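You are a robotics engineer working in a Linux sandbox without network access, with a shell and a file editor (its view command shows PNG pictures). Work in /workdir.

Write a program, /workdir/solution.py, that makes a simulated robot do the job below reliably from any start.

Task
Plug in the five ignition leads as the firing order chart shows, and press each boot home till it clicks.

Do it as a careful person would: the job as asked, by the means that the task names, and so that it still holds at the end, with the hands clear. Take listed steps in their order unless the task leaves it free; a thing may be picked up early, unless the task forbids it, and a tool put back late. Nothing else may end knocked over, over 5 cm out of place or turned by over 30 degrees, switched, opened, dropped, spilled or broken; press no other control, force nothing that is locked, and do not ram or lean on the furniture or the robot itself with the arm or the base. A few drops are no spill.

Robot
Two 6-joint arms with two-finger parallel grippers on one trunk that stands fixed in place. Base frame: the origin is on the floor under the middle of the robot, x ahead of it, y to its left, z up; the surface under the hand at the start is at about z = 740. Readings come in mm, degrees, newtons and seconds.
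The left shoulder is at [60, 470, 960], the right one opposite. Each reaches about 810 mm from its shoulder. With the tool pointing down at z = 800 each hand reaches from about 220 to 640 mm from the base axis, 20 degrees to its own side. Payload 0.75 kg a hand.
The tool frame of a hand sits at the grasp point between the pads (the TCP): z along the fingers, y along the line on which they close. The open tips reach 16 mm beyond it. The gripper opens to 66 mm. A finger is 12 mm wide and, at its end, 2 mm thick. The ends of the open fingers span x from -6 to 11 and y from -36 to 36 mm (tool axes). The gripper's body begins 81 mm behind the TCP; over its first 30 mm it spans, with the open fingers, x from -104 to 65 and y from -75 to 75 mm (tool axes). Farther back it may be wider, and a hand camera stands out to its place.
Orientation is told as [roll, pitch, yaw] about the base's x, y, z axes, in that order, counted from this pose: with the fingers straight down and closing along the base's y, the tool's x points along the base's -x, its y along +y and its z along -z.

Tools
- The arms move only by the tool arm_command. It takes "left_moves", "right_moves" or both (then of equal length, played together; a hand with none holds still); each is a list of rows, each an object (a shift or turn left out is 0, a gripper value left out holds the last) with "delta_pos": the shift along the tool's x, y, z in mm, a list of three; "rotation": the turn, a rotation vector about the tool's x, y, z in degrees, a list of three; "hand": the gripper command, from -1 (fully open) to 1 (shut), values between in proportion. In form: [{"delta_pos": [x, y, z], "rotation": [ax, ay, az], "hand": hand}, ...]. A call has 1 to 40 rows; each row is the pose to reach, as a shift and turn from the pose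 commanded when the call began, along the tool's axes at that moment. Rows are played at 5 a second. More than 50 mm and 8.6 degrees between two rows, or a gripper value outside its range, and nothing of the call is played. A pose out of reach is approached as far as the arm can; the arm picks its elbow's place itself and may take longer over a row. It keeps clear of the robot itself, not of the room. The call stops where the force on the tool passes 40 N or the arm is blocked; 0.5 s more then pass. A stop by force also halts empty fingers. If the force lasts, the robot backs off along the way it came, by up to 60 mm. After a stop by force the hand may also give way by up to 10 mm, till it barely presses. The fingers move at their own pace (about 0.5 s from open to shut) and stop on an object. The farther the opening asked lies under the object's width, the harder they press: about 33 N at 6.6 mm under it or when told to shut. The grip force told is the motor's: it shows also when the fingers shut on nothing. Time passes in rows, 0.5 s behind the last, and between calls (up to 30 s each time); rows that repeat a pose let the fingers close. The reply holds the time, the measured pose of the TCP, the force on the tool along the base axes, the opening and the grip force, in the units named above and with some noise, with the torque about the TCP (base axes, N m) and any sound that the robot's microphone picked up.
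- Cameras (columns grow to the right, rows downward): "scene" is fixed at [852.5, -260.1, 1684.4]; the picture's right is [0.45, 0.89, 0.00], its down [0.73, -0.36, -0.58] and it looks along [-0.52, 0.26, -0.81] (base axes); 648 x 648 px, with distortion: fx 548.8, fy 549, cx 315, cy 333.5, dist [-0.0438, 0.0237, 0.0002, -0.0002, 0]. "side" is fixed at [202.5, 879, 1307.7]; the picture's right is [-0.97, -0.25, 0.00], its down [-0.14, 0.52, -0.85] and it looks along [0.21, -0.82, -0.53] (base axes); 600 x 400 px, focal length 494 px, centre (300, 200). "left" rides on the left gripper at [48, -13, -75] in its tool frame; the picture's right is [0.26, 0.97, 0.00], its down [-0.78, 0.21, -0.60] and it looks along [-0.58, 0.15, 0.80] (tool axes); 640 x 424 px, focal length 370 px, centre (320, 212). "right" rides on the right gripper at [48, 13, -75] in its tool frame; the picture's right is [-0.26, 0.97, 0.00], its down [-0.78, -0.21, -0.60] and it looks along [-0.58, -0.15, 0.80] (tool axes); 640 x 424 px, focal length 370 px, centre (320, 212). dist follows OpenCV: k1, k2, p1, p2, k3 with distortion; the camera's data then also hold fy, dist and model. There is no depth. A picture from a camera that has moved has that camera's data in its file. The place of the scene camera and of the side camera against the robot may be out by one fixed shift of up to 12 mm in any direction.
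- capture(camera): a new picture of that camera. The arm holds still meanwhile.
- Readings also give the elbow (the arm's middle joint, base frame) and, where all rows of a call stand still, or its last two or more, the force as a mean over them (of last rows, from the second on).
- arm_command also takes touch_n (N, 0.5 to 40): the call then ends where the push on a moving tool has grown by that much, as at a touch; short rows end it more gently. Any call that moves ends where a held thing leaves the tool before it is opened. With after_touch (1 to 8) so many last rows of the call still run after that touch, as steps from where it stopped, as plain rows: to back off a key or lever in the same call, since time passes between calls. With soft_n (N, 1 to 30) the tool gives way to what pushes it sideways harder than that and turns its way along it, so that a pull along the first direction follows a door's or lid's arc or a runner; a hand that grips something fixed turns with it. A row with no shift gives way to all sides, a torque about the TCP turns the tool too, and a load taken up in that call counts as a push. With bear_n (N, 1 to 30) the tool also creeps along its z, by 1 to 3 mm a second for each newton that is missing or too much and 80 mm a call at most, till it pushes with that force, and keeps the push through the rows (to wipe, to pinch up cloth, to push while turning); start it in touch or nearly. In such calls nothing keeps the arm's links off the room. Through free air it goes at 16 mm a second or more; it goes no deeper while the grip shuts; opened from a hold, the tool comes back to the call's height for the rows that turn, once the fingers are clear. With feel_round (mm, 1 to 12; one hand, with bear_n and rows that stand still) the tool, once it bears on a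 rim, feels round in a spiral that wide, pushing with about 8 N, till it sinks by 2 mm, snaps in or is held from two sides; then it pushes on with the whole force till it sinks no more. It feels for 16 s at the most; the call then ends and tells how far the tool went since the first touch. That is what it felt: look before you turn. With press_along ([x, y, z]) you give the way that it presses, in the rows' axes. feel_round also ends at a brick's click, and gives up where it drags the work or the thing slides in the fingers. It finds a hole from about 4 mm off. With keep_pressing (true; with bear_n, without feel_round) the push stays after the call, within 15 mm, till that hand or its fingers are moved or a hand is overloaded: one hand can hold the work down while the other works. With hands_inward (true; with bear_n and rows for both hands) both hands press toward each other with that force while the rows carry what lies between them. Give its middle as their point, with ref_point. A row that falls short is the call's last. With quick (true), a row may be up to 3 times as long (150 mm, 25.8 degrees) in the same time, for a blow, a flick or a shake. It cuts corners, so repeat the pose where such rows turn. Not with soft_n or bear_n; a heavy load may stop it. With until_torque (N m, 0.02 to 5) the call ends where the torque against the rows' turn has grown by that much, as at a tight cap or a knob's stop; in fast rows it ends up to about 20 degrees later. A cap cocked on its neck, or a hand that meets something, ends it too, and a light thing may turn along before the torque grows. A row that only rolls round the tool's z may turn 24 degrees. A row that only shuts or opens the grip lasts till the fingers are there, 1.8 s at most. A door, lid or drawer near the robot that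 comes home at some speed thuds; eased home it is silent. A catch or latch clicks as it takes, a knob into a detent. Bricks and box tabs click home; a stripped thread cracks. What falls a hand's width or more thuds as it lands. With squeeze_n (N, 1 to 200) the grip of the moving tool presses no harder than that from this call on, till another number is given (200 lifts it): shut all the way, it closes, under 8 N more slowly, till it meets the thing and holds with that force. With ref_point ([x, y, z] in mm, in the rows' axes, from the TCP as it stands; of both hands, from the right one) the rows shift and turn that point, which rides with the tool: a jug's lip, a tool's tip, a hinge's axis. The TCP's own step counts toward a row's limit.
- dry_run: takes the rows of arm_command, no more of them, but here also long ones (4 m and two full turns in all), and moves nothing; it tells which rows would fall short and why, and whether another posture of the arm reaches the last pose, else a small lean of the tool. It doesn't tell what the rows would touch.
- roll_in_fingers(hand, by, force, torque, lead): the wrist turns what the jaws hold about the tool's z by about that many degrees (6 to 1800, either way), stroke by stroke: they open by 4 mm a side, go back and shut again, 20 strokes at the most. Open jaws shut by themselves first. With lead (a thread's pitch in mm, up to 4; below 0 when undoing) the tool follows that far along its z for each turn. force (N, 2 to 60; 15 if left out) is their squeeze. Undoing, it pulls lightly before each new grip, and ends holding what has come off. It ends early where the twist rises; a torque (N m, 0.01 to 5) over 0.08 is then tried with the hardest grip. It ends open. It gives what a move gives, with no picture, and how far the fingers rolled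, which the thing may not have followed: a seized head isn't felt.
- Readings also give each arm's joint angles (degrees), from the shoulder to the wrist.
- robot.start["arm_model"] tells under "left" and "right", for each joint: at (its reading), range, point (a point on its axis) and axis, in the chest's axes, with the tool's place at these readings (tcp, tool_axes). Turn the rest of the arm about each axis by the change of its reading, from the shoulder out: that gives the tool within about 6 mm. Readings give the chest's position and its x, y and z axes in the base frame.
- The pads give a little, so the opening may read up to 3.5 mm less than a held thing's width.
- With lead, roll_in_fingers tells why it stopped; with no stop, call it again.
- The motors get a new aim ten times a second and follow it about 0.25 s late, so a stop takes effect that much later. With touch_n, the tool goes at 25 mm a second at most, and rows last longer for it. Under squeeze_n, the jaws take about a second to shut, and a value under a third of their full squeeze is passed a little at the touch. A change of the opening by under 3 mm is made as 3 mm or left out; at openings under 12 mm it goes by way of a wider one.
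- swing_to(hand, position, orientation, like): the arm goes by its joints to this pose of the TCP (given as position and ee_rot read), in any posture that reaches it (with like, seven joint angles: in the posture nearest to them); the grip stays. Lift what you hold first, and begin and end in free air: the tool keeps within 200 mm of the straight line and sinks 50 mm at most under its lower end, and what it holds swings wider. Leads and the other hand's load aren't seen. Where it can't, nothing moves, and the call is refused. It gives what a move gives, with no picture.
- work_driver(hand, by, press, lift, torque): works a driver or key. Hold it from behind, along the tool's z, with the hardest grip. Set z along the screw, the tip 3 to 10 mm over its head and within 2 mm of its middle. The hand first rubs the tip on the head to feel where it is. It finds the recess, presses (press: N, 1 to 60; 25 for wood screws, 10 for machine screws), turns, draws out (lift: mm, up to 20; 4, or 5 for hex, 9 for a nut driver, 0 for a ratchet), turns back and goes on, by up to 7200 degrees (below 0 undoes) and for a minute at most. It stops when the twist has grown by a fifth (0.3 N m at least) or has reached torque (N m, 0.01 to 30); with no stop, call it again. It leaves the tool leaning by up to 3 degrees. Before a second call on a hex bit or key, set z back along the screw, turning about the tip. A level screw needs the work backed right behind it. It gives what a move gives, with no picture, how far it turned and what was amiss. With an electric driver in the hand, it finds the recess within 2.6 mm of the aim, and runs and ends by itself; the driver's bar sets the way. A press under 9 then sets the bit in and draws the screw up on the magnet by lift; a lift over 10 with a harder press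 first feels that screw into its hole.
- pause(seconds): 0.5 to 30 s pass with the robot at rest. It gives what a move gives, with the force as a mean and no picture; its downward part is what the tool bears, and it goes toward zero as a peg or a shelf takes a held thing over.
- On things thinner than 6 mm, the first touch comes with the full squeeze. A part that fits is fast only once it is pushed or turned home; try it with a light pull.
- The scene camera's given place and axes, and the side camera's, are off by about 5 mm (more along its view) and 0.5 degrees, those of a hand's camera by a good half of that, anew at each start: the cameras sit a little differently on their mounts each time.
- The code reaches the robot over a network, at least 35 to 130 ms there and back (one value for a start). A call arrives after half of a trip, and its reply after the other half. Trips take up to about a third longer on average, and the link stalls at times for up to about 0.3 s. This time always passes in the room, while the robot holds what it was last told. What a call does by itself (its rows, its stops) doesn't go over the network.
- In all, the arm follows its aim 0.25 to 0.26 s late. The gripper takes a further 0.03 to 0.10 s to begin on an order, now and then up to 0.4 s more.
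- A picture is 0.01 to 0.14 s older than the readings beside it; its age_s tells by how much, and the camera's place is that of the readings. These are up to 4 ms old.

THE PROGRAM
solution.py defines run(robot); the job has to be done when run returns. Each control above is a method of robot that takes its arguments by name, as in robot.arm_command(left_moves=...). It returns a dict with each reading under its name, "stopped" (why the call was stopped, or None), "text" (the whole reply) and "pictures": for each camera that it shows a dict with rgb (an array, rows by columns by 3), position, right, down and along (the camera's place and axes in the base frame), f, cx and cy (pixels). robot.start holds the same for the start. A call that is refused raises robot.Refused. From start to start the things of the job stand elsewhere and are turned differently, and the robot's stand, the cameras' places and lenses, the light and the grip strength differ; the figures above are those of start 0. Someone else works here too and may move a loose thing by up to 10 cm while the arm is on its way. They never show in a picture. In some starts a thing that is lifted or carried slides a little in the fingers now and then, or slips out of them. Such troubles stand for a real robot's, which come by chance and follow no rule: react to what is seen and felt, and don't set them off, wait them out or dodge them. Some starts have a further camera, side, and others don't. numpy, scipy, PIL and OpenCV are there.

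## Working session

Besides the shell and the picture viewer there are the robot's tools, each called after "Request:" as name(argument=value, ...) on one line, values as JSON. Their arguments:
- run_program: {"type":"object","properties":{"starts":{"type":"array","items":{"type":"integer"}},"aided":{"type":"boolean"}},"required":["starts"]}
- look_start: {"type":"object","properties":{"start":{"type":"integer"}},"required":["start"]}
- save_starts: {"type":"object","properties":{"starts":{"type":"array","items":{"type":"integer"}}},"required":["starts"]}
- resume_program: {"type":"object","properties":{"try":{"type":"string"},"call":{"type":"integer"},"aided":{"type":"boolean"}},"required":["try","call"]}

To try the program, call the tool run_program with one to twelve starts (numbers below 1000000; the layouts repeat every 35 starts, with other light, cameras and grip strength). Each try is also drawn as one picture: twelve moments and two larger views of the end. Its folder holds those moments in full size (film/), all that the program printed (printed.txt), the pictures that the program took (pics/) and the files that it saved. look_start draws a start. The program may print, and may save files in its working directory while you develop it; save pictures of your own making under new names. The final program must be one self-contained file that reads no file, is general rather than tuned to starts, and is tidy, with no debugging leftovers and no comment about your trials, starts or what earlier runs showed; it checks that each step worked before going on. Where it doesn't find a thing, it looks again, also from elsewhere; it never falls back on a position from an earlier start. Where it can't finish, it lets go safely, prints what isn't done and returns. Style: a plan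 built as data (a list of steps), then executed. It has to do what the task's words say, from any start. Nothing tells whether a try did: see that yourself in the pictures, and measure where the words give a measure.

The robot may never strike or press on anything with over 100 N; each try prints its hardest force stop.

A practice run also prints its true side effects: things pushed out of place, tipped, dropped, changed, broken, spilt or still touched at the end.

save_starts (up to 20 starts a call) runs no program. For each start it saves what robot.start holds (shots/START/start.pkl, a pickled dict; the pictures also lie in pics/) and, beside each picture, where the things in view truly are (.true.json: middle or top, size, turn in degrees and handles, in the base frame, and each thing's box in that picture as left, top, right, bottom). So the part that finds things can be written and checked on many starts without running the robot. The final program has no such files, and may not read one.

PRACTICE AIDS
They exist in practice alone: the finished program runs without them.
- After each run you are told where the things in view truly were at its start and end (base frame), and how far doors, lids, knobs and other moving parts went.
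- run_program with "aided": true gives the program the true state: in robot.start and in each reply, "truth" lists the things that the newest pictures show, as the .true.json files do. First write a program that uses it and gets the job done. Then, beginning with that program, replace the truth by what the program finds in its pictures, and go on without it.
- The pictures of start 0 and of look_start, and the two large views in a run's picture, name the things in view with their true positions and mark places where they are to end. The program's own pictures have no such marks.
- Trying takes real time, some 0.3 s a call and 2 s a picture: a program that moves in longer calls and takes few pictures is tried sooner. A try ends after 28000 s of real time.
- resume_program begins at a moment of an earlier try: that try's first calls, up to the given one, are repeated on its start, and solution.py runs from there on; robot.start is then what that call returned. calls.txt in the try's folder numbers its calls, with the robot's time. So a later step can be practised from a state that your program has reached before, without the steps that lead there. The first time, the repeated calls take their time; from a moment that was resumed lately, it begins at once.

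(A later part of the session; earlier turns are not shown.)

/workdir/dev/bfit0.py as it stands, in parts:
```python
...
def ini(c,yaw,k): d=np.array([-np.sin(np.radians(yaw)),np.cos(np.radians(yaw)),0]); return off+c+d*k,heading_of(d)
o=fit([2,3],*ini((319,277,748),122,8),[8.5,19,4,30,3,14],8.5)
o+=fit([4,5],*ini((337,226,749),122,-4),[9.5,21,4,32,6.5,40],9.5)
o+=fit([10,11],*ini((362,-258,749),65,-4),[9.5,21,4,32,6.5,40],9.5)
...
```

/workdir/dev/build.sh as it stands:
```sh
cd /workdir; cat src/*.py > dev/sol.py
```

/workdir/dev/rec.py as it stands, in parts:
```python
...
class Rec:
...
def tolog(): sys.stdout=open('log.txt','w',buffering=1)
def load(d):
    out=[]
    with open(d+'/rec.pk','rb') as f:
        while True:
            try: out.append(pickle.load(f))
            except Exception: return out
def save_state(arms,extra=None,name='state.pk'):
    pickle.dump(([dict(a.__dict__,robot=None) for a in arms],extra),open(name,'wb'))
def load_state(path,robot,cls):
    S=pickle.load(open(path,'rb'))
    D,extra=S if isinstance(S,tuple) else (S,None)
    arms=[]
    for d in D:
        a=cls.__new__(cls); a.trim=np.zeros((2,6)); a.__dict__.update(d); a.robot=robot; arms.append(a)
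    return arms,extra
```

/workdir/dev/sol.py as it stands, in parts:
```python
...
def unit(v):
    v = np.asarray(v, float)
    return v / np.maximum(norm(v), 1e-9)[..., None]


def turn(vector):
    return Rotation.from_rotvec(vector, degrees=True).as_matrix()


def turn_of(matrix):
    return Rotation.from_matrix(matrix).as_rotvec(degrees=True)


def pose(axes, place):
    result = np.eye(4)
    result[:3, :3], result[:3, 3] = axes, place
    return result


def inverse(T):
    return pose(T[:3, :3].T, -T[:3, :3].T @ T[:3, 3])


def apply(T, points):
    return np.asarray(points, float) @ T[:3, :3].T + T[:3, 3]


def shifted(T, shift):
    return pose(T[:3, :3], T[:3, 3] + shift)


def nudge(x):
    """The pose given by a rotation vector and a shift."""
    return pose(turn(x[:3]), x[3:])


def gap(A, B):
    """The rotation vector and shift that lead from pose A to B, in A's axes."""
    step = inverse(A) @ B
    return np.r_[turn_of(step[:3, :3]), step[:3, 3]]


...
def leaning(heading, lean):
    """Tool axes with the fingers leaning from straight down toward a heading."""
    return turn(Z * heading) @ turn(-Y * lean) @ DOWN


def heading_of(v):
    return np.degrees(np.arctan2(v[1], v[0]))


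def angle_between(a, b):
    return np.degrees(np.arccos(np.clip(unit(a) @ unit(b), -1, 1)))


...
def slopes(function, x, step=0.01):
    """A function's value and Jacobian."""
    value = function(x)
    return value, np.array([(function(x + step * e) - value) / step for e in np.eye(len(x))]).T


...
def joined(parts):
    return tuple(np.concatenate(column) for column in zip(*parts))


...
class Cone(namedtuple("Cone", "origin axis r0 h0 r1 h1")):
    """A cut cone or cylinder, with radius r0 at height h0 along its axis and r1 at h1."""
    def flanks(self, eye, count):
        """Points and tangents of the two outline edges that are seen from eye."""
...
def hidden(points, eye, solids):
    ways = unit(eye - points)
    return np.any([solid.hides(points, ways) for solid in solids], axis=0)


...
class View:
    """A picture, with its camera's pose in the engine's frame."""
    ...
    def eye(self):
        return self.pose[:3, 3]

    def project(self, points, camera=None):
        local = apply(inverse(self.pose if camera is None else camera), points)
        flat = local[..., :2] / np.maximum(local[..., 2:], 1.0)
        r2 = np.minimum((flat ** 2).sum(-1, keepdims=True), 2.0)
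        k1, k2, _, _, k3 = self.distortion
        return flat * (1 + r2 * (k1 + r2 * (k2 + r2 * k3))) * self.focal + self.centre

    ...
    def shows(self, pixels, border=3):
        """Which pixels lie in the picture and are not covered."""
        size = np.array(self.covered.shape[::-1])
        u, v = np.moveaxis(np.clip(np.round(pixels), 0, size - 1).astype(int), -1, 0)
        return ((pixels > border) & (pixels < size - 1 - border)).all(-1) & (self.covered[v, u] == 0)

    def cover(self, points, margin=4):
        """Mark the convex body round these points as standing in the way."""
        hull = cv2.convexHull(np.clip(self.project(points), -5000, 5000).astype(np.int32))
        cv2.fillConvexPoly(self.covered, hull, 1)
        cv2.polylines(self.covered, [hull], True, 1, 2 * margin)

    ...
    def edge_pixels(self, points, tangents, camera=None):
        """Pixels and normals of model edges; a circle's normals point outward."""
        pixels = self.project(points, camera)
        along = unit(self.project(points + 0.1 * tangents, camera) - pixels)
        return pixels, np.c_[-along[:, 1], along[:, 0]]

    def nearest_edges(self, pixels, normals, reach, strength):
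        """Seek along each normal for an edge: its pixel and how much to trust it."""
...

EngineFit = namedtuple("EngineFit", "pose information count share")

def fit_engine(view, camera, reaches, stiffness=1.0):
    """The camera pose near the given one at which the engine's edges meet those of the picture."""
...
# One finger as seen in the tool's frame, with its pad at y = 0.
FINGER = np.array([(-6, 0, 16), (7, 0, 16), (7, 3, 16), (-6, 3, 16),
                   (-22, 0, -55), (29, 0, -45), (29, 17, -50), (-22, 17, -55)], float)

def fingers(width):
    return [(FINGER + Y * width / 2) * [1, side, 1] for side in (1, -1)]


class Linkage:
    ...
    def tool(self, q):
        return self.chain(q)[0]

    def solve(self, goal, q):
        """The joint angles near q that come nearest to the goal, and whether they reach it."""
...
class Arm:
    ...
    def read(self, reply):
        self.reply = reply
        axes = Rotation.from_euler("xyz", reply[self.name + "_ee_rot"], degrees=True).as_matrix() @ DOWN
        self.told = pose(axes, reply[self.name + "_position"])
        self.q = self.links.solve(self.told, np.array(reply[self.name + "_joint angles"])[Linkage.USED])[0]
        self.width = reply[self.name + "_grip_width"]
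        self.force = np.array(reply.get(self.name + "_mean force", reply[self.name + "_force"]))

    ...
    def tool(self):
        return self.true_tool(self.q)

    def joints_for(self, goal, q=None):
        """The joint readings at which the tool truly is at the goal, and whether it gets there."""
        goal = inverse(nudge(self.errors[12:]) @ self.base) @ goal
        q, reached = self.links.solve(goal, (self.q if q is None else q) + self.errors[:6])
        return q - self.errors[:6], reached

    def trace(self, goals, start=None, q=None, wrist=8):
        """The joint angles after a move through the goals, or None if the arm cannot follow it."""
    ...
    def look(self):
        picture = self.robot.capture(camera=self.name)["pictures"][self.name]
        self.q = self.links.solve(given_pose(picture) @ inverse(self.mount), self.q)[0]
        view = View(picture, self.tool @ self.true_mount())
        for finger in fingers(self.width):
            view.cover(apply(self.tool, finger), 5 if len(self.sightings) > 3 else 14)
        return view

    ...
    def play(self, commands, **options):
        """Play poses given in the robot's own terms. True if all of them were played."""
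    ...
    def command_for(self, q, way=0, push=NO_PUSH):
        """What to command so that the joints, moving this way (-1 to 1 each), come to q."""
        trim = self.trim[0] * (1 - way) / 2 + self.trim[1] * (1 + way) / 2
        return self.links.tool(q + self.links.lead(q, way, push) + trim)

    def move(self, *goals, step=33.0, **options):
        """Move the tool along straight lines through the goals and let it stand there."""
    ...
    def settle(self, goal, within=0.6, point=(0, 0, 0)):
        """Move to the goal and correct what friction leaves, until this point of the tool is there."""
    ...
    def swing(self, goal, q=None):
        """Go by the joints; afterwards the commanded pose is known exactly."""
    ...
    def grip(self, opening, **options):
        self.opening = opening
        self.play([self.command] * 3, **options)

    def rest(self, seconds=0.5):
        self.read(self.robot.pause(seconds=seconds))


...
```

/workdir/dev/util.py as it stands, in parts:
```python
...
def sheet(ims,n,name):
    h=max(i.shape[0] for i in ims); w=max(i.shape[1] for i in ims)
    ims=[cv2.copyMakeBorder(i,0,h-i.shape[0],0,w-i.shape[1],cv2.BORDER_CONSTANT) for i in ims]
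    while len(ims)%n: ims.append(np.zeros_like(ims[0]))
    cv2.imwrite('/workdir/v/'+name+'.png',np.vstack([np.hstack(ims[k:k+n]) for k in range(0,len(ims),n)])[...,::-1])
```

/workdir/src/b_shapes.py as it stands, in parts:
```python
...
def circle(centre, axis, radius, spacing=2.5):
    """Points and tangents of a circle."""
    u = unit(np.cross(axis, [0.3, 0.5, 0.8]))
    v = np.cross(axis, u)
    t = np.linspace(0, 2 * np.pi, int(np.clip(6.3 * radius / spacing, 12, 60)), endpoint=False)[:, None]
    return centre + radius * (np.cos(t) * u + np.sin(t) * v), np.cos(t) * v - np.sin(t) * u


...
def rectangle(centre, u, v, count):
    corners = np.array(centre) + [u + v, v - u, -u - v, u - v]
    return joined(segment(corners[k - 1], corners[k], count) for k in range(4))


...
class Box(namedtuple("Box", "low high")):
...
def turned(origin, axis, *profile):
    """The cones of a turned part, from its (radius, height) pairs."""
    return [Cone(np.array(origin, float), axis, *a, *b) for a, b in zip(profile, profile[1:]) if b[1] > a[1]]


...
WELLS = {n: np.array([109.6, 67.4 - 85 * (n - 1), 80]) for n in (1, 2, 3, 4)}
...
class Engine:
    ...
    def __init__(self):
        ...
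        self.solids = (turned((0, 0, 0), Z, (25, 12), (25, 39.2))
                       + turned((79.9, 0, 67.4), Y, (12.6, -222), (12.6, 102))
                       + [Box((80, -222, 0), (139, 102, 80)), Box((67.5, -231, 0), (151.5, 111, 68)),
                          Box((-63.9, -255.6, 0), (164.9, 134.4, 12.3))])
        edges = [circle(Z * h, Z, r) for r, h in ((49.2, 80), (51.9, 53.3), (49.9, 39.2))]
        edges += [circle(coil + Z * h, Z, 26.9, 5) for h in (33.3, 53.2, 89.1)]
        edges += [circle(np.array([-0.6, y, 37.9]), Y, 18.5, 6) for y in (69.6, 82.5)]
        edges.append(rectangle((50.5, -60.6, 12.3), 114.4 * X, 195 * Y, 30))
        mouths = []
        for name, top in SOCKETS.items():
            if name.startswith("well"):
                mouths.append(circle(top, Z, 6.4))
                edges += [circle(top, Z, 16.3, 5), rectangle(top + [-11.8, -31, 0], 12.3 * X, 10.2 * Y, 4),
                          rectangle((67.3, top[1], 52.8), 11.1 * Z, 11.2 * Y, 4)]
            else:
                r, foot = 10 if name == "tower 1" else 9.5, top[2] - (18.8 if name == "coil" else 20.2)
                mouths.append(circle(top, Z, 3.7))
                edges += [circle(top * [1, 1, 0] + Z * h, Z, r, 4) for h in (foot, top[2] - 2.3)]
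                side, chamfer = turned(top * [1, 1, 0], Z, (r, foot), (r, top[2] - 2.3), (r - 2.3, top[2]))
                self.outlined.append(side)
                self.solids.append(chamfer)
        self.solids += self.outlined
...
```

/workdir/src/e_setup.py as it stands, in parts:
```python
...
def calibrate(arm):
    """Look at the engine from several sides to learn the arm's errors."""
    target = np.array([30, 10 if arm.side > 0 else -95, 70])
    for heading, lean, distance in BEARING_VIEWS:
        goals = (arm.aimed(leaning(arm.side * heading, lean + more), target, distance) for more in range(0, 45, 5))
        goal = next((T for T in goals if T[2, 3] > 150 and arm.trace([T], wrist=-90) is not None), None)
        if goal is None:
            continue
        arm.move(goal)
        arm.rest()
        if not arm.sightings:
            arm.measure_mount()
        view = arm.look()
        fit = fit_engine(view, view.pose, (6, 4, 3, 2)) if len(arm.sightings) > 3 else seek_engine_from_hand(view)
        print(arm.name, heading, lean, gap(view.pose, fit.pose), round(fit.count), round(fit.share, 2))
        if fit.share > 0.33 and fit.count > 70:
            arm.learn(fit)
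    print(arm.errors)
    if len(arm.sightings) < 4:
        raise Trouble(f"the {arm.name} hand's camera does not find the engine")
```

View /workdir/v/a.png

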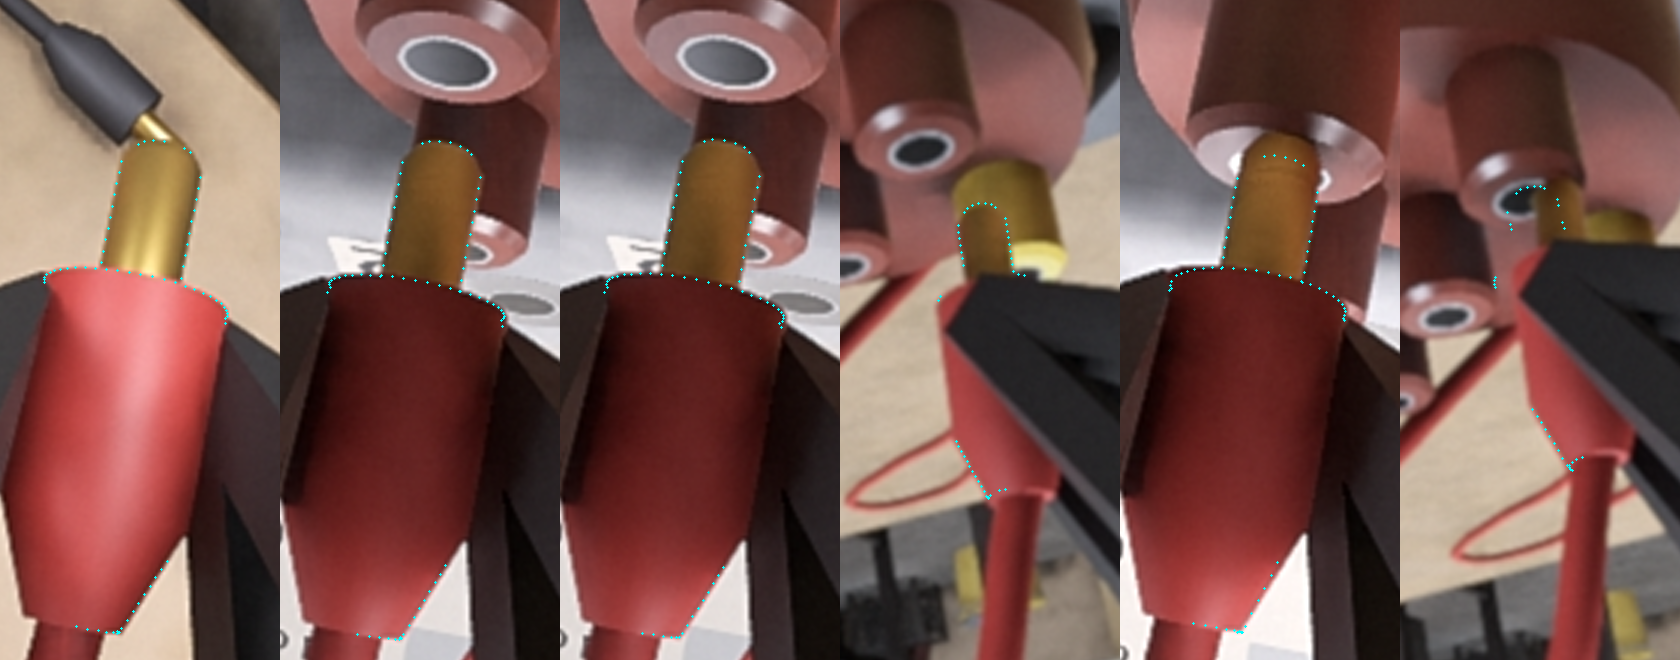

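```bash
cd /workdir; sed -e 's/14\],8.5)/14],13.5)/; s/40\],9.5)/40],14.5)/g' dev/bfit0.py > dev/bfit2.py; cd dev; python3 bfit2.py | head -4;  sed -i 's/x\[4\]\*10/x[4]*(10 if reach>6 else .3)/' bfit2.py; python3 bfit2.py | head -4
cd ..; python3 - <<'E'
s=open('src/b_shapes.py').read()
a=s.index('WELLS = ')
s=s[:a]+'''WELLS = {n: np.array([109.6, 67.4 - 85 * (n - 1), 75]) for n in (1, 2, 3, 4)}
FIRING_ORDER = (1, 3, 4, 2)
# As on the chart, the towers follow the firing order clockwise from the yellow one.
TOWERS = {n: turn(-90 * k * Z) @ [-26.15, 26.15, 95.2] for k, n in enumerate(FIRING_ORDER)}
SOCKETS = {**{f"well {n}": place for n, place in WELLS.items()},
           **{f"tower {n}": place for n, place in TOWERS.items()},
           "centre tower": np.array([0, 0, 95.2]), "coil": np.array([0, -150.1, 115.2])}
PLATE = Box((-63.9, -255.6, -5), (164.9, 134.4, 7.3))


class Engine:
    """The engine's solids and the edges that show in pictures."""

    def __init__(self):
        coil = SOCKETS["coil"] * [1, 1, 0]
        self.outlined = (turned((0, 0, 0), Z, (49.9, 34.2), (49.9, 48.3), (51.9, 48.3), (49.2, 75))
                         + turned(coil, Z, (26.9, 7), (26.9, 84.1), (10.4, 96.4))
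                         + turned((-0.6, 0, 32.9), Y, (18.5, 69.6), (18.5, 82.5))
                         + turned((139.1, 0, 62.4), Y, (12.6, -222), (12.6, 102))
                         + turned((0, 102.3, 62.4), X, (12.6, 80), (12.6, 139))
                         + turned((0, -222.3, 62.4), X, (12.6, 80), (12.6, 139)))
        self.solids = (turned((0, 0, 0), Z, (25, 7), (25, 34.2))
                       + turned((79.9, 0, 62.4), Y, (12.6, -222), (12.6, 102))
                       + [Box((80, -222, 0), (139, 102, 75)), Box((67.5, -231, 0), (151.5, 111, 63)), PLATE])
        edges = [circle(Z * h, Z, r) for r, h in ((49.2, 75), (51.9, 48.3), (49.9, 34.2))]
        edges += [circle(coil + Z * h, Z, 26.9, 5) for h in (28.3, 48.2, 84.1)]
        edges += [circle(np.array([-0.6, y, 32.9]), Y, 18.5, 6) for y in (69.6, 82.5)]
        edges.append(rectangle((50.5, -60.6, 7.3), 114.4 * X, 195 * Y, 30))
'''+s[s.index('        mouths = []'):]
s=s.replace('(67.3, top[1], 52.8)','(67.3, top[1], 47.8)')
open('src/b_shapes.py','w').write(s)
s=open('src/e_setup.py').read().replace('else -95, 70])','else -95, 65])'); open('src/e_setup.py','w').write(s)
E
sh dev/build.sh
```

```text
{'left': 370.1, 'right': 370.1} 320.0
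[2, 3] [ -85.6   212.36   13.49 -147.52    0.      8.24   19.82    4.29   29.7     3.59   13.99    0.04    0.26   -0.04   -0.26]
[4, 5] [ -58.07  168.2    14.5  -147.49    0.01    9.23   22.32    4.22   32.21    6.76   39.75    0.05    0.08   -0.05   -0.08]
[10, 11] [ -33.5  -320.66   14.49  154.02    0.      9.38   23.23    4.57   32.08    6.67   39.56   -0.14    0.1     0.14   -0.1 ]
{'left': 370.1, 'right': 370.1} 320.0
[2, 3] [ -85.53  212.41   13.49 -147.63    1.05    8.23   19.78    4.27   29.66    3.59   14.13    0.04    0.26   -0.04   -0.26]
[4, 5] [ -57.67  168.45   14.47 -147.77    2.85    9.21   21.82    4.16   31.81    6.81   41.      0.09    0.11   -0.09   -0.11]
[10, 11] [ -32.9  -320.93   14.48  154.26    4.47    9.32   22.72    4.31   31.82    6.74   41.58   -0.1     0.09    0.1    -0.09]
```

```bash
cd /workdir/dev; python3 - <<'E'
from sol import *
from util import *
V=pickle.load(open('/workdir/runs/009_start0/V.pk','rb')); V8=pickle.load(open('/workdir/runs/008_start0/V.pk','rb'))
o=[]
for v in (V[0],V[2],V8[3],V8[11]):
    w=View(dict(rgb=v[2],f=370.1,cx=320,cy=212),v[3]); im=(255*(v[2]/255.)**.6).astype(np.uint8)
    for f in fingers(v[5]):
        px=w.project(apply(v[4],f)); h=cv2.convexHull(px.astype(np.int32)); cv2.polylines(im,[h],True,(0,255,0),1)
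        for u in px: cv2.circle(im,tuple(u.astype(int)),3,(0,0,255),-1)
    o.append(im)
sheet(o,2,'a')
E
```

```text
(no output)
```

View /workdir/v/a.png

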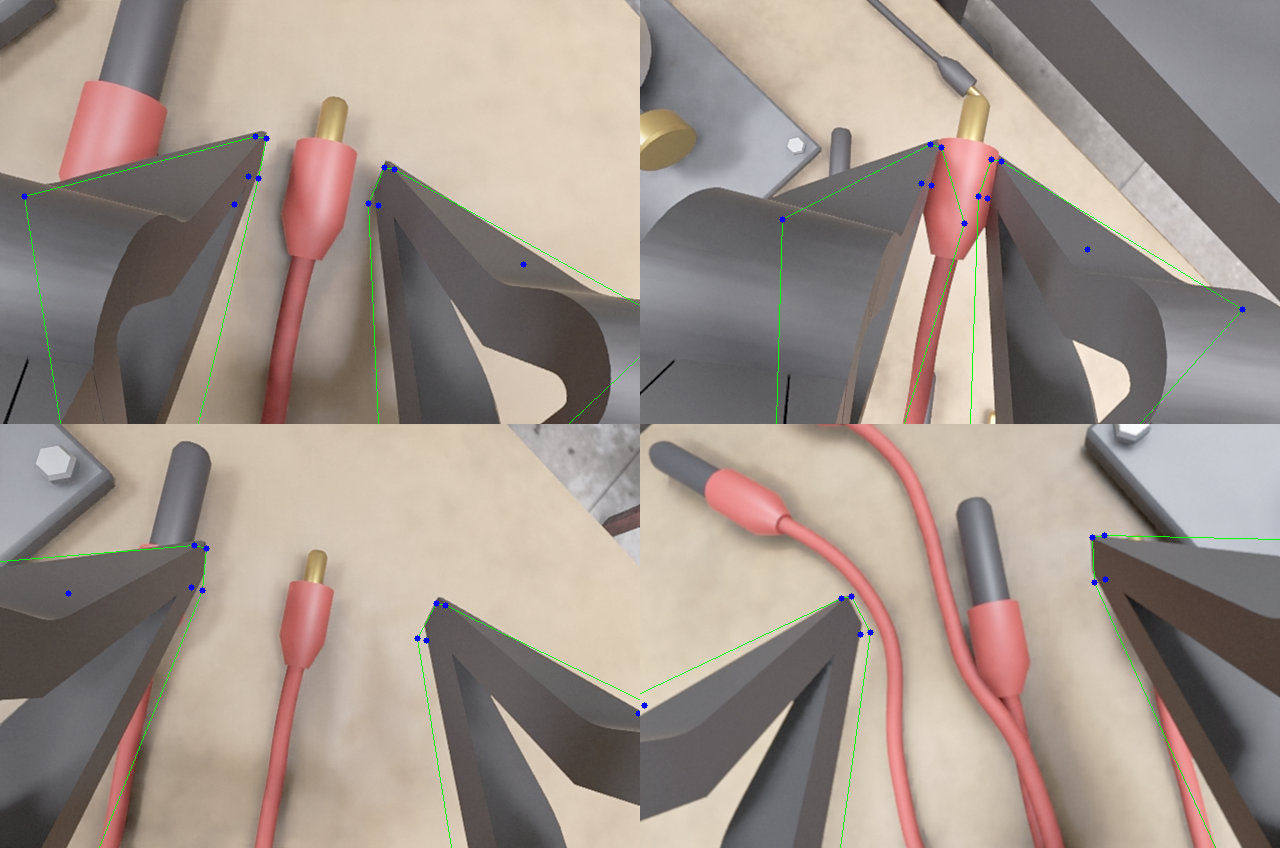

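```bash
cd /workdir; python3 - <<'E'
s=open('src/d_arm.py').read()
s=s.replace("""                   (-22, 0, -55), (29, 0, -45), (29, 17, -50), (-22, 17, -55)], float)""","""                   (-22, 4, -55), (29, 4, -45), (29, 19, -50), (-22, 19, -55)], float)""")
s=s.replace("[(-6, 0, 16), (7, 0, 16), (7, 3, 16), (-6, 3, 16),","[(-5, 1, 16), (7.5, 0.7, 16), (7.5, 3, 16), (-5, 3, 16),")
open('src/d_arm.py','w').write(s)
s=open('src/b_shapes.py').read()
s+='''# ----------------------------------------------------------------- the boots

class Shape(namedtuple("Shape", "radius body pin_radius pin")):
    """A boot. Its frame sits where the body meets the pin, with z toward the tip."""

    TAPER, NECK, CABLE = 10, 4.25, 3.1

    @property
    def tip(self):
        return Z * self.pin

    @property
    def tail(self):
        return -Z * (self.body + self.TAPER)

    @property
    def cones(self):
        chamfer = self.pin_radius / 3
        return turned((0, 0, 0), Z, (self.NECK, self.tail[2]), (self.radius, -self.body), (self.radius, 0),
                      (self.pin_radius, 0), (self.pin_radius, self.pin - chamfer), (self.pin_radius - chamfer, self.pin))

    def outline(self, eye):
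        """Points and tangents of the edges seen from eye, all in the boot's frame."""
        cones = self.cones
        rims = [circle(Z * h, Z, r, 1.2) for r, h in
                ((self.NECK, self.tail[2]), (self.radius, 0), (cones[-1].r0, cones[-1].h0), (cones[-1].r1, self.pin))]
        rims[2] = tuple(part[(rims[2][0] - Z * cones[-1].h0) @ eye * (eye[2] - self.pin) < 0] for part in rims[2])
        points, tangents = joined([cone.flanks(eye, int(cone.h1 - cone.h0)) for cone in cones] + rims)
        cable = Cone(self.tail, Z, self.CABLE, -20, self.CABLE, 0)
        seen = ~hidden(points, eye, cones + [cable])
        return points[seen], tangents[seen]


SHORT, LONG = Shape(8.25, 20, 3.6, 14), Shape(9.25, 22, 6.75, 40)


def boot_pose(place, way):
    """The frame of a boot that points this way, with its y upward."""
    across = unit(np.cross(Z, way))
    return pose(np.c_[across, np.cross(unit(way), across), unit(way)], place)


'''
open('src/b_shapes.py','w').write(s)
s=open('src/c_view.py').read()
s=s.replace('EngineFit = namedtuple("EngineFit", "pose information count share")','Fit = namedtuple("Fit", "pose information count share")').replace('EngineFit','Fit')
s+='''def fit_boot(views, shape, guess, doubt, reaches=(12, 8, 5, 3, 2, 2)):
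    """The boot's pose near the guess; doubt tells how far off that may be (turns and shifts, its own axes)."""
    prior, x = np.diag(1 / np.array(doubt, float) ** 2), np.zeros(6)
    for reach in reaches:
        now, sightings = guess @ nudge(x), []
        for view in views:
            points, tangents = shape.outline(apply(inverse(now), view.eye))
            pixels, normals = view.edge_pixels(points, tangents, inverse(now) @ view.pose)
            seen = view.shows(pixels)
            if seen.sum() > 10:
                sightings.append((view, points[seen], normals[seen],
                                  *view.nearest_edges(pixels[seen], normals[seen], reach, norm)))
        if not sightings:
            return Fit(guess, prior, 0, 0)

        def misses(v):
            return np.concatenate([((view.project(apply(guess @ nudge(v), points)) - found) * normals).sum(1)
                                   for view, points, normals, found, _ in sightings])

        for _ in range(3):
            miss, J = slopes(misses, x)
            weight = np.concatenate([s[4] for s in sightings]) / (1 + (miss / max(0.8, reach / 3)) ** 2) ** 2
            information = J.T @ (weight[:, None] * J) * (2 / max(reach, 2)) ** 2 + prior
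            x = x - np.linalg.solve(information, J.T @ (weight * miss) * (2 / max(reach, 2)) ** 2 + prior @ x)
    return Fit(guess @ nudge(x), information, weight.sum(), weight.mean())


'''
open('src/c_view.py','w').write(s)
E
sh dev/build.sh; cat >> dev/util.py <<'E'
def crop_fit(v,shape,T,k=3,w=140,h=330):
    import sol
    P,_=shape.outline(sol.apply(sol.inverse(T),v.eye)); px=v.project(sol.apply(T,P)); px0=px; px=px[v.shows(px)]
    im=cv2.resize(v.rgb,None,fx=k,fy=k,interpolation=cv2.INTER_CUBIC)
    for u in px: cv2.circle(im,tuple(np.round(u*k+(k-1)/2).astype(int)),1,(0,255,255),-1)
    m=np.clip(((px0.max(0)+px0.min(0))/2*k).astype(int),0,[im.shape[1],im.shape[0]]); im=np.pad(im,((400,400),(400,400),(0,0)))
    return im[m[1]+400-h:m[1]+400+h,m[0]+400-w:m[0]+400+w]
def mkview(v,margin=1,dz=0):
    import sol
    w=sol.View(dict(rgb=v[2],f=370.1,cx=320,cy=212),sol.shifted(v[3],[0,0,dz]))
    for f in sol.fingers(v[5]): w.cover(sol.apply(v[4],f)+[0,0,dz],margin)
    return w
E
cd dev; cat > t4.py <<'E'
from sol import *
from util import *
np.set_printoptions(suppress=True,precision=2,linewidth=200)
V9=pickle.load(open('/workdir/runs/009_start0/V.pk','rb')); V10=pickle.load(open('/workdir/runs/010_start0/V.pk','rb')); V8=pickle.load(open('/workdir/runs/008_start0/V.pk','rb'))
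held=pickle.load(open('/workdir/runs/009_start0/state.pk','rb'))[1]@nudge([0,0,0,0,5,-1]); o=[]
for v in V9[:4]+V10[::2]:
    w=mkview(v); f=fit_boot([w],SHORT,v[4]@held,[5,2,1,1,4,4]); print(v[0],gap(v[4]@held,f.pose),round(f.count),round(f.share,2),np.sqrt(np.diag(np.linalg.inv(f.information))),gap(v[4]@held@nudge([0,0,0,0,0,14]),f.pose@nudge([0,0,0,0,0,14]))[3:]); o.append(crop_fit(w,SHORT,f.pose))
for i,sh,c,y in((2,SHORT,(-85.6,212.4,8.3),-147.5),(3,SHORT,(-85.6,212.4,8.3),-147.5),(4,LONG,(-58,168.2,9.3),-147.5),(5,LONG,(-58,168.2,9.3),-147.5),(10,LONG,(-33.5,-320.7,9.3),154),(11,LONG,(-33.5,-320.7,9.3),154)):
    w=mkview(V8[i],dz=-5); G=boot_pose(c,turn(Z*y)@X); f=fit_boot([w],sh,G,[20,20,1,10,10,10]); print(i,gap(G,f.pose),round(f.count),round(f.share,2),np.sqrt(np.diag(np.linalg.inv(f.information))))
sheet(o,6,'a')
E
python3 t4.py
```

```text
pre [ 0.99 -0.17 -0.    1.21 -0.43 -0.61] 100 0.71 [0.56 0.18 1.   0.05 0.2  0.06] [ 1.17 -0.68 -0.61]
gripped [-1.26  0.51 -0.    0.92 -0.06 -0.39] 64 0.71 [0.65 0.21 1.   0.06 0.23 0.08] [ 1.05  0.25 -0.39]
lifted [-2.31  0.59 -0.    0.88 -0.33 -0.27] 66 0.74 [0.65 0.19 1.   0.06 0.25 0.08] [ 1.02  0.23 -0.28]
hover [-3.17  0.73 -0.    0.87 -0.37 -0.33] 60 0.66 [0.81 0.2  1.   0.06 0.3  0.08] [ 1.05  0.4  -0.35]
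touch [-2.93  0.69 -0.    0.89 -0.21 -0.31] 57 0.63 [0.7  0.2  1.   0.06 0.28 0.08] [ 1.06  0.51 -0.33]
pushed [-2.83  0.68 -0.01  0.91 -0.21 -0.35] 60 0.66 [0.67 0.19 1.   0.06 0.26 0.07] [ 1.08  0.48 -0.37]
2 [ 1.11 -0.17  0.   -0.21 -0.3   0.02] 118 0.85 [1.25 0.29 1.   0.09 0.82 0.26]
3 [ 0.35  0.02 -0.    0.16 -0.66  0.43] 113 0.82 [0.91 0.22 1.   0.06 0.39 0.1 ]
4 [ 1.41 -0.15  0.   -0.03  0.69 -0.31] 176 0.83 [0.66 0.14 1.   0.07 0.62 0.16]
5 [ 0.65 -0.03  0.    0.02  0.31 -0.01] 163 0.79 [0.45 0.11 1.   0.05 0.29 0.08]
10 [ 1.66  0.35  0.   -0.18  0.65 -0.15] 140 0.67 [0.73 0.15 1.   0.05 0.76 0.22]
11 [ 1.46  0.46 -0.   -0.12  0.02 -0.26] 139 0.67 [0.46 0.11 1.   0.04 0.33 0.08]
```

```bash
cd /workdir; python3 - <<'E'
import sys; sys.path.insert(0,'dev')
from sol import *
import pickle
D=pickle.load(open('runs/006_start0/state.pk','rb'))
for d in D:
    d['errors'][17]-=5; d['sightings']=[(q,shifted(c,-5*Z),w) for q,c,w in d['sightings']]
pickle.dump(D,open('dev/state0.pk','wb'))
E
cat > dev/ex.py <<'E'
from sol import *
import rec,pickle
V=[]
def shot(a,tag):
    v=a.look(); V.append((tag,a.name,v.rgb,v.pose,a.tool,a.width)); pickle.dump(V,open('V.pk','wb')); return v
def fixed(robot,cam,tag):
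    r=robot.capture(camera=cam); V.append((tag,cam,r['pictures'][cam]['rgb'])); pickle.dump(V,open('V.pk','wb'))
    if r.get('truth'): print(tag,[(t['name'][:9],(np.array(t['centre'])+[-399,-61,-740]).tolist(),t.get('yaw'),t.get('tilt')) for t in r['truth'] if 'red' in t['name'] and 'boot' in t['name'] and t['centre'][1]>-100])
def pick(a,shape,c,yaw):
    B=boot_pose(c,turn(Z*yaw)@X)
    def G(B): return pose(leaning(heading_of(-B[:3,2]),-42),apply(B,[0,0,-17])*[1,1,0]+Z*17.8)
    a.opening=34; a.move(shifted(G(B),Z*150)); a.settle(shifted(G(B),Z*25),1.5)
    f=fit_boot([shot(a,'pre')],shape,B,[3,10,1,8,3,8]); print('pre',gap(B,f.pose),f.share); B=f.pose
    a.settle(G(B),1.2); a.grip(0); a.rest()
    f=fit_boot([shot(a,'grip')],shape,B,[3,3,1,2,2,3]); print('grip',gap(B,f.pose),f.share,a.width)
    return inverse(a.tool)@f.pose
def upright(held,heading):
    """Tool axes that hold the boot tip down."""
    A=leaning(heading,48); d=A@held[:3,2]; w=np.cross(d,-Z)
    return turn(unit(w)*angle_between(d,-Z))@A
def plug(a,shape,held,name,heading,off=(0,0,0),other=None):
    S=SOCKETS[name]; fix=np.eye(4)
    def at(z,fix=np.eye(4)):
        H=upright(held,heading); return inverse(fix)@pose(H,S+off+Z*z-H@apply(held,shape.tip))
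    a.move(at(35)); a.settle(at(10),1)
    v=shot(a,'hover'); f=fit_boot([v],shape,a.tool@held,[4,2,1,1,2,3]); print('inhand',gap(a.tool@held,f.pose),f.share); held=inverse(a.tool)@f.pose
    v.cover(apply(f.pose,shape.outline(apply(inverse(f.pose),v.eye))[0]),3)
    e=fit_engine(v,v.pose,(8,5,3,2,2)); fix=e.pose@inverse(v.pose); tip=apply(held,shape.tip); print('engine',gap(v.pose,e.pose),e.count,e.share,apply(fix@a.tool,tip)-apply(a.tool,tip))
    H=at(0,fix)[:3,:3]
    def show(tag): print(tag,'tip',apply(fix@a.tool,tip)-S,'rot',turn_of(a.tool[:3,:3]@H.T),'F',a.force,a.width)
    a.settle(at(4,fix),.5,tip); show('hover')
    way=np.sign(a.joints_for(at(-14,fix))[0]-a.q)*[0,1,1,1,1,1]
    for k in range(30):
        z=(apply(fix@a.tool,tip)-S)[2]
        if k and z>z0-1: F+=4
        elif not k: F=0
        z0=z
        if F>36: break
        q=a.joints_for(at(max(z-(3 if z>-shape.pin+16 or z>-3 else 3),-shape.pin-1),fix))[0]; a.play([a.command_for(q,way,(tip,H.T@(-Z*F)))]*3); show(f'F{F}')
        if 'click' in a.reply['text'].lower(): print(a.reply['text']); break
    shot(a,'pushed')
    return held,fix,at
E
cat > solution.py <<'E'
import sys; sys.path.insert(0,'/workdir/dev')
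from ex import *
def run(robot):
    rec.tolog(); robot=rec.Rec(robot)
    (L,R),_=rec.load_state('/workdir/dev/state0.pk',robot,Arm); a=L
    held=pick(a,SHORT,(-85.6,212.4,8.3),-147.5); print('CALL',robot.n); rec.save_state((L,R),held,'state1.pk')
    a.move(shifted(a.tool,Z*100))
    for tag,lean,z in(('flat',-42,330),('tipup',-75,330),('flat',-42,330),('45',3,330),('upright',48,330),('upright',48,200),('upright',48,120)):
        G=pose(leaning(0,lean),(-30,290,z)); 
        if a.trace([G],wrist=-90) is None: print('no',tag); continue
        a.move(G); a.rest(2); fixed(robot,'side',tag); fixed(robot,'scene',tag)
    a.move(pose(leaning(-15,48),(-26,26,150)))
    fixed(robot,'scene','there')
    held,fix,at=plug(a,SHORT,held,'tower 1',-15)
    fixed(robot,'side','end'); fixed(robot,'scene','end')
    print('CALL',robot.n); rec.save_state((L,R),(held,fix))
E
```

```text
(no output)
```

Request:
resume_program(try="006_start0", call=42, aided=true)

```text
start 0: the program ran to its end; ended at 129 s after 53 calls; force stops 0; side effects: spark lead a is still touched; picture: runs/011_start0/film.png
truly, at the start (base frame, mm): red ignition lead middle [517.0, 479.0, 744.0]; red short boot middle [402.0, 426.0, 748.0], turned 126.0 degrees; red long boot middle [423.0, 377.0, 749.0], turned 126.0 degrees; red ignition lead middle [437.0, 321.0, 744.0]; red short boot middle [319.0, 277.0, 748.0], turned 122.0 degrees; red long boot middle [337.0, 226.0, 749.0], turned 122.0 degrees; red ignition lead middle [495.0, -293.0, 744.0]; red short boot middle [395.0, -216.0, 748.0], turned 65.0 degrees; red long boot middle [362.0, -258.0, 749.0], turned 65.0 degrees; red ignition lead middle [371.0, -294.0, 746.0]; red short boot middle [243.0, -269.0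, 748.0], turned 113.0 degrees; red long boot middle [253.0, -321.0, 749.0], turned 113.0 degrees; black ignition lead middle [228.0, 72.0, 744.0]; black short boot middle [225.0, 229.0, 748.0], turned 1.0 degrees; black short boot middle [231.0, -85.0, 748.0], turned -179.0 degrees
truly, at the end (base frame, mm): red ignition lead middle [517.0, 479.0, 744.0]; red short boot middle [402.0, 426.0, 748.0], turned 126.0 degrees; red long boot middle [423.0, 377.0, 749.0], turned 126.0 degrees; red ignition lead middle [440.0, 49.0, 864.0]; red short boot middle [371.0, 86.0, 844.0], turned 8.0 degrees; red long boot middle [420.0, 179.0, 765.0], turned 21.0 degrees; red ignition lead middle [495.0, -293.0, 744.0]; red short boot middle [395.0, -216.0, 748.0], turned 65.0 degrees; red long boot middle [362.0, -258.0, 749.0], turned 65.0 degrees; red ignition lead middle [371.0, -294.0, 746.0]; red short boot middle [243.0, -269.0, 748.0], turned 113.0 degrees; red long boot middle [253.0, -321.0, 749.0], turned 113.0 degrees; black ignition lead middle [228.0, 72.0, 744.0]; black short boot middle [225.0, 229.0, 748.0], turned 1.0 degrees; black short boot middle [231.0, -85.0, 748.0], turned -179.0 degrees; firing order chart middle [722.0, 64.0, 873.0], turned -92.0 degrees
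```

```bash
cd /workdir; cat runs/011_start0/log.txt | cut -c1-400; cd dev; python3 -c "
from util import *
V=pickle.load(open('/workdir/runs/011_start0/V.pk','rb'))
sheet([v[2][20:340,60:460] for v in V if v[1]=='side'][:8]+[v[2][130:450,230:630] for v in V if v[1]=='scene'][-4:],4,'a')"
```

```text
pre [ 0.25 -0.15 -0.    0.09 -0.15  0.34] 0.7972576423996519
grip [ 0.08  0.2  -0.   -0.55 -0.21 -0.13] 0.7429365308355623 14.5
CALL 7
no flat
no tipup
no flat
45 [('red short', [3.0, 365.0, 8.0], 126.0, 90), ('red long ', [24.0, 316.0, 9.0], 126.0, 90), ('red short', [-31.0, 289.0, 316.0], 31.0, 45), ('red long ', [83.0, 235.0, 36.0], 115.0, 11)]
45 [('red short', [3.0, 365.0, 8.0], 126.0, 90), ('red long ', [24.0, 316.0, 9.0], 126.0, 90), ('red short', [-31.0, 289.0, 316.0], 31.0, 45), ('red long ', [83.0, 235.0, 36.0], 115.0, 11)]
upright [('red short', [3.0, 365.0, 8.0], 126.0, 90), ('red long ', [24.0, 316.0, 9.0], 126.0, 90), ('red short', [-22.0, 289.0, 320.0], 23.0, 1), ('red long ', [26.0, 217.0, 75.0], 68.0, 8)]
upright [('red short', [3.0, 365.0, 8.0], 126.0, 90), ('red long ', [24.0, 316.0, 9.0], 126.0, 90), ('red short', [-22.0, 289.0, 320.0], 23.0, 1), ('red long ', [26.0, 217.0, 75.0], 68.0, 8)]
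upright [('red short', [3.0, 365.0, 8.0], 126.0, 90), ('red long ', [24.0, 316.0, 9.0], 126.0, 90), ('red short', [-22.0, 289.0, 190.0], 23.0, 1), ('red long ', [27.0, 216.0, 36.0], 52.0, 14)]
upright [('red short', [3.0, 365.0, 8.0], 126.0, 90), ('red long ', [24.0, 316.0, 9.0], 126.0, 90), ('red short', [-22.0, 289.0, 190.0], 23.0, 1), ('red long ', [27.0, 216.0, 36.0], 52.0, 14)]
upright [('red short', [3.0, 365.0, 8.0], 126.0, 90), ('red long ', [24.0, 316.0, 9.0], 126.0, 90), ('red short', [-23.0, 290.0, 109.0], 23.0, 1), ('red long ', [26.0, 220.0, 36.0], 47.0, 10)]
upright [('red short', [3.0, 365.0, 8.0], 126.0, 90), ('red long ', [24.0, 316.0, 9.0], 126.0, 90), ('red short', [-23.0, 290.0, 109.0], 23.0, 1), ('red long ', [26.0, 220.0, 36.0], 47.0, 10)]
there [('red short', [3.0, 365.0, 8.0], 126.0, 90), ('red long ', [24.0, 316.0, 9.0], 126.0, 90), ('red short', [-19.0, 24.0, 138.0], 8.0, 1), ('red long ', [21.0, 118.0, 25.0], 21.0, 65)]
inhand [-2.86  0.35 -0.   -0.02 -0.25 -0.  ] 0.6597603149887035
engine [ 0.02 -0.08  0.08  0.54 -0.02 -0.26] 210.77104683499033 0.4747095649436719 [-0.23  0.45 -0.09]
hover tip [0.3  0.24 3.71] rot [-0.02 -0.04  0.03] F [-0.9  0.3 -2. ] 14.5
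F0 tip [0.45 0.76 0.2 ] rot [0.03 0.06 0.24] F [0.25 0.38 1.82] 14.5
F0 tip [ 0.11  0.45 -2.41] rot [ 0.32 -0.05  0.04] F [-1.02  2.01  4.51] 14.5
F0 tip [-0.33 -0.11 -3.91] rot [ 0.3  -0.14  0.06] F [-1.47  0.61  5.66] 14.5
F0 tip [-0.38 -0.21 -4.7 ] rot [ 0.21 -0.21  0.09] F [-1.97  1.66  6.96] 14.5
F4 tip [-0.47 -0.33 -7.49] rot [ 0.16 -0.39  0.01] F [-0.94 -0.57  6.13] 14.5
F4 tip [-0.33 -0.37 -7.99] rot [ 0.02 -0.43  0.07] F [-2.93  1.35  9.23] 14.5
F8 tip [-0.28 -0.06 -9.08] rot [-0.15 -0.37 -0.16] F [-0.56 -0.39  7.71] 14.5
F8 tip [-0.28 -0.06 -9.08] rot [-0.15 -0.37 -0.16] F [-0.31  0.64  9.  ] 14.5
F12 tip [-0.28 -0.05 -9.48] rot [-0.15 -0.37 -0.15] F [-1.26  0.45 10.18] 14.5
F16 tip [ -0.2   -0.07 -10.17] rot [-0.2  -0.35 -0.23] F [-1.46 -1.3  13.3 ] 14.5
  [45 arm_command] {'heard': 'snap'}
F20 tip [ -0.2   -0.17 -13.68] rot [ 0.07 -0.34 -0.3 ] F [ 1.06 -1.74 14.18] 14.5
F20 tip [ -0.09  -0.26 -13.78] rot [-0.19 -0.34 -0.11] F [-0.65 -1.12 16.94] 14.5
F24 tip [ -0.03  -0.24 -13.78] rot [-0.1  -0.27 -0.14] F [-1.82  2.77 18.56] 14.5
F28 tip [ -0.03  -0.24 -13.78] rot [-0.1  -0.27 -0.14] F [-2.1   0.31 23.1 ] 14.5
F32 tip [  0.11  -0.26 -13.78] rot [-0.19 -0.34 -0.11] F [-2.73 -0.39 27.75] 14.5
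F36 tip [  0.11  -0.26 -13.78] rot [-0.19 -0.34 -0.11] F [-3.41  3.08 30.43] 14.5
end [('red short', [3.0, 365.0, 8.0], 126.0, 90), ('red long ', [24.0, 316.0, 9.0], 126.0, 90), ('red short', [-28.0, 25.0, 104.0], 8.0, 2), ('red long ', [21.0, 118.0, 25.0], 21.0, 65)]
end [('red short', [3.0, 365.0, 8.0], 126.0, 90), ('red long ', [24.0, 316.0, 9.0], 126.0, 90), ('red short', [-28.0, 25.0, 104.0], 8.0, 2), ('red long ', [21.0, 118.0, 25.0], 21.0, 65)]
CALL 53
```

View /workdir/v/a.png

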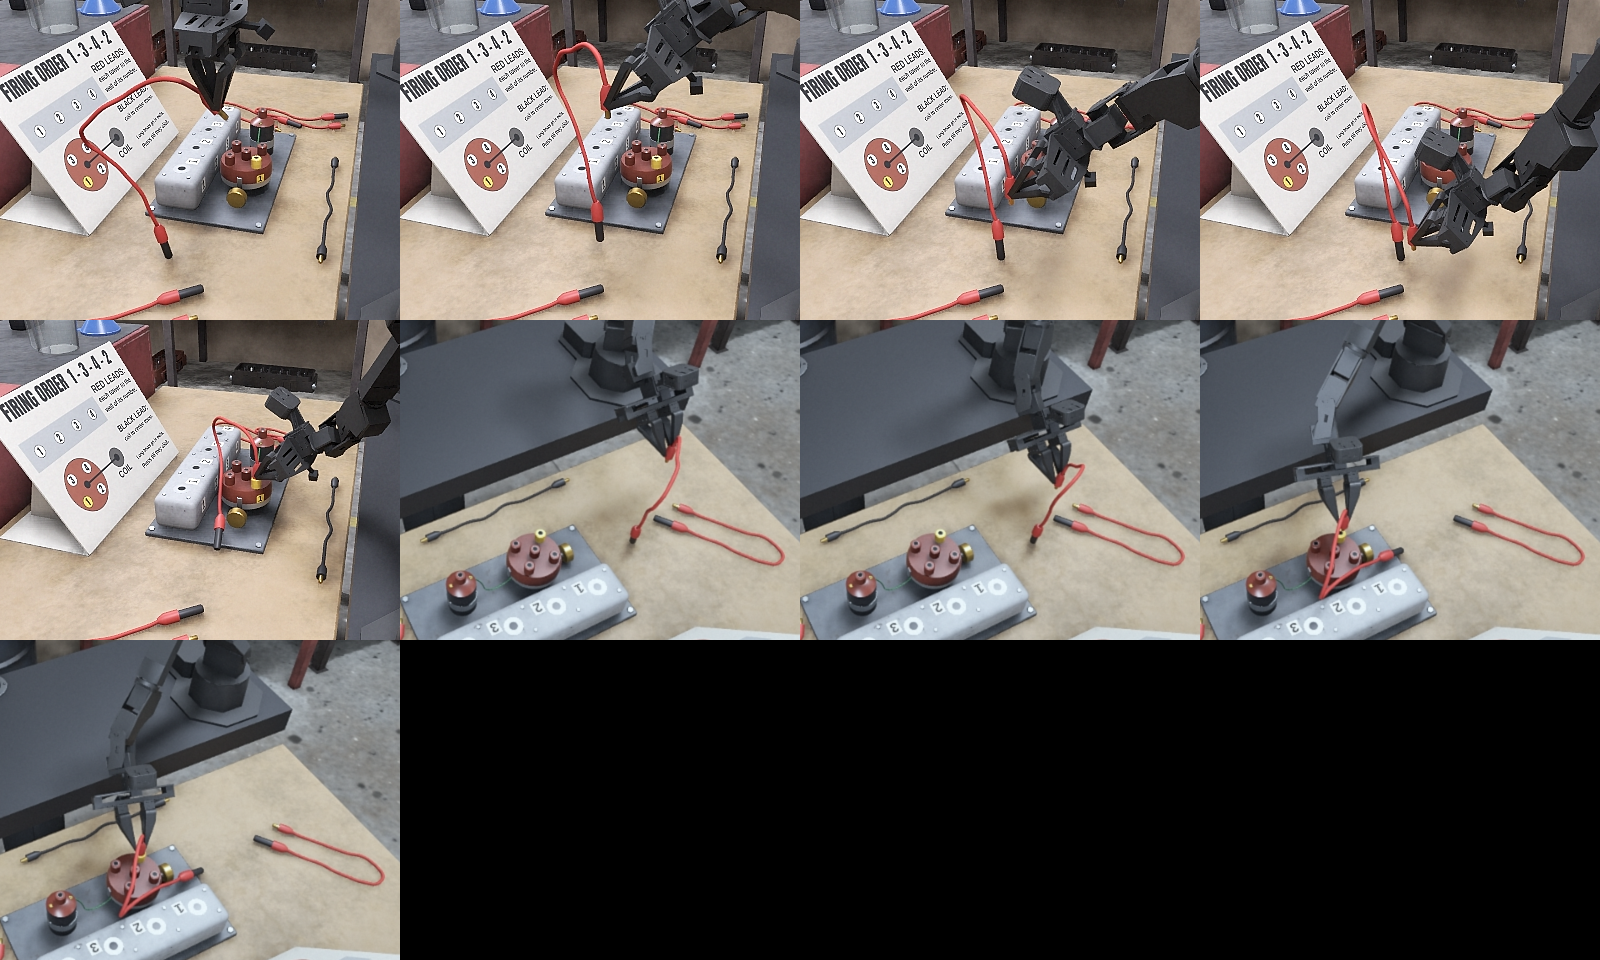

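```bash
cd /workdir; cat > solution.py <<'E'
import sys; sys.path.insert(0,'/workdir/dev')
from ex import *
import re
def run(robot):
    rec.tolog()
    a=Arm(robot,'left',np.eye(4)); a.swing(pose(DOWN,(330,250,1000))); b=Arm(robot,'right',np.eye(4)); b.swing(pose(DOWN,(330,-430,1030)))
    first=True
    for opening in(66,30):
      a.grip(opening)
      for hd,lean in((-90,-42),(90,-42),(-90,-30),(-90,0),(0,-42),(0,-20),(0,0),(0,48),(-30,-42),(-60,-42),(-120,-42),(180,-42)):
        for y in(100,):
            out=[]
            for x in(190,205,220,235,250,280,310):
                G=pose(leaning(hd,lean),(x,y,758)); rows=[{"rotation":s[:3].tolist(),"delta_pos":s[3:].tolist(),"hand":1-2*opening/66} for s in (gap(a.command,T) for T in (shifted(G,Z*200),G))]
                r=robot.dry_run(left_moves=rows)
                if first: print(r); first=False
                t=r['text']; m=re.findall(r"row (\d)[^;]*?(body|reach|limit|itself|other)[^;]*; short by ([\d.]+)",t)
                out.append(m or ('ok' if 'short by' not in t else t[:200]))
            print(opening,hd,lean,y,out)
E
```

```text
(no output)
```

Request:
run_program(starts=[0])

```text
start 0: the program ran to its end; ended at 23 s after 172 calls; force stops 0; side effects: none; picture: runs/012_start0/film.png
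truly, at the start (base frame, mm): red ignition lead middle [517.0, 479.0, 744.0]; red short boot middle [402.0, 426.0, 748.0], turned 126.0 degrees; red long boot middle [423.0, 377.0, 749.0], turned 126.0 degrees; red ignition lead middle [437.0, 321.0, 744.0]; red short boot middle [319.0, 277.0, 748.0], turned 122.0 degrees; red long boot middle [337.0, 226.0, 749.0], turned 122.0 degrees; red ignition lead middle [495.0, -293.0, 744.0]; red short boot middle [395.0, -216.0, 748.0], turned 65.0 degrees; red long boot middle [362.0, -258.0, 749.0], turned 65.0 degrees; red ignition lead middle [371.0, -294.0, 746.0]; red short boot middle [243.0, -269.0, 748.0], turned 113.0 degrees; red long boot middle [253.0, -321.0, 749.0], turned 113.0 degrees; black ignition lead middle [228.0, 72.0, 744.0]; black short boot middle [225.0, 229.0, 748.0], turned 1.0 degrees; black short boot middle [231.0, -85.0, 748.0], turned -179.0 degrees
truly, at the end (base frame, mm): red ignition lead middle [517.0, 479.0, 744.0]; red short boot middle [402.0, 426.0, 748.0], turned 126.0 degrees; red long boot middle [423.0, 377.0, 749.0], turned 126.0 degrees; red ignition lead middle [437.0, 321.0, 744.0]; red short boot middle [319.0, 277.0, 748.0], turned 122.0 degrees; red long boot middle [337.0, 226.0, 749.0], turned 122.0 degrees; red ignition lead middle [495.0, -293.0, 744.0]; red short boot middle [395.0, -216.0, 748.0], turned 65.0 degrees; red long boot middle [362.0, -258.0, 749.0], turned 65.0 degrees; red ignition lead middle [371.0, -294.0, 746.0]; red short boot middle [243.0, -269.0, 748.0], turned 113.0 degrees; red long boot middle [253.0, -321.0, 749.0], turned 113.0 degrees; black ignition lead middle [228.0, 72.0, 744.0]; black short boot middle [225.0, 229.0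, 748.0], turned 1.0 degrees; black short boot middle [231.0, -85.0, 748.0], turned -179.0 degrees
```

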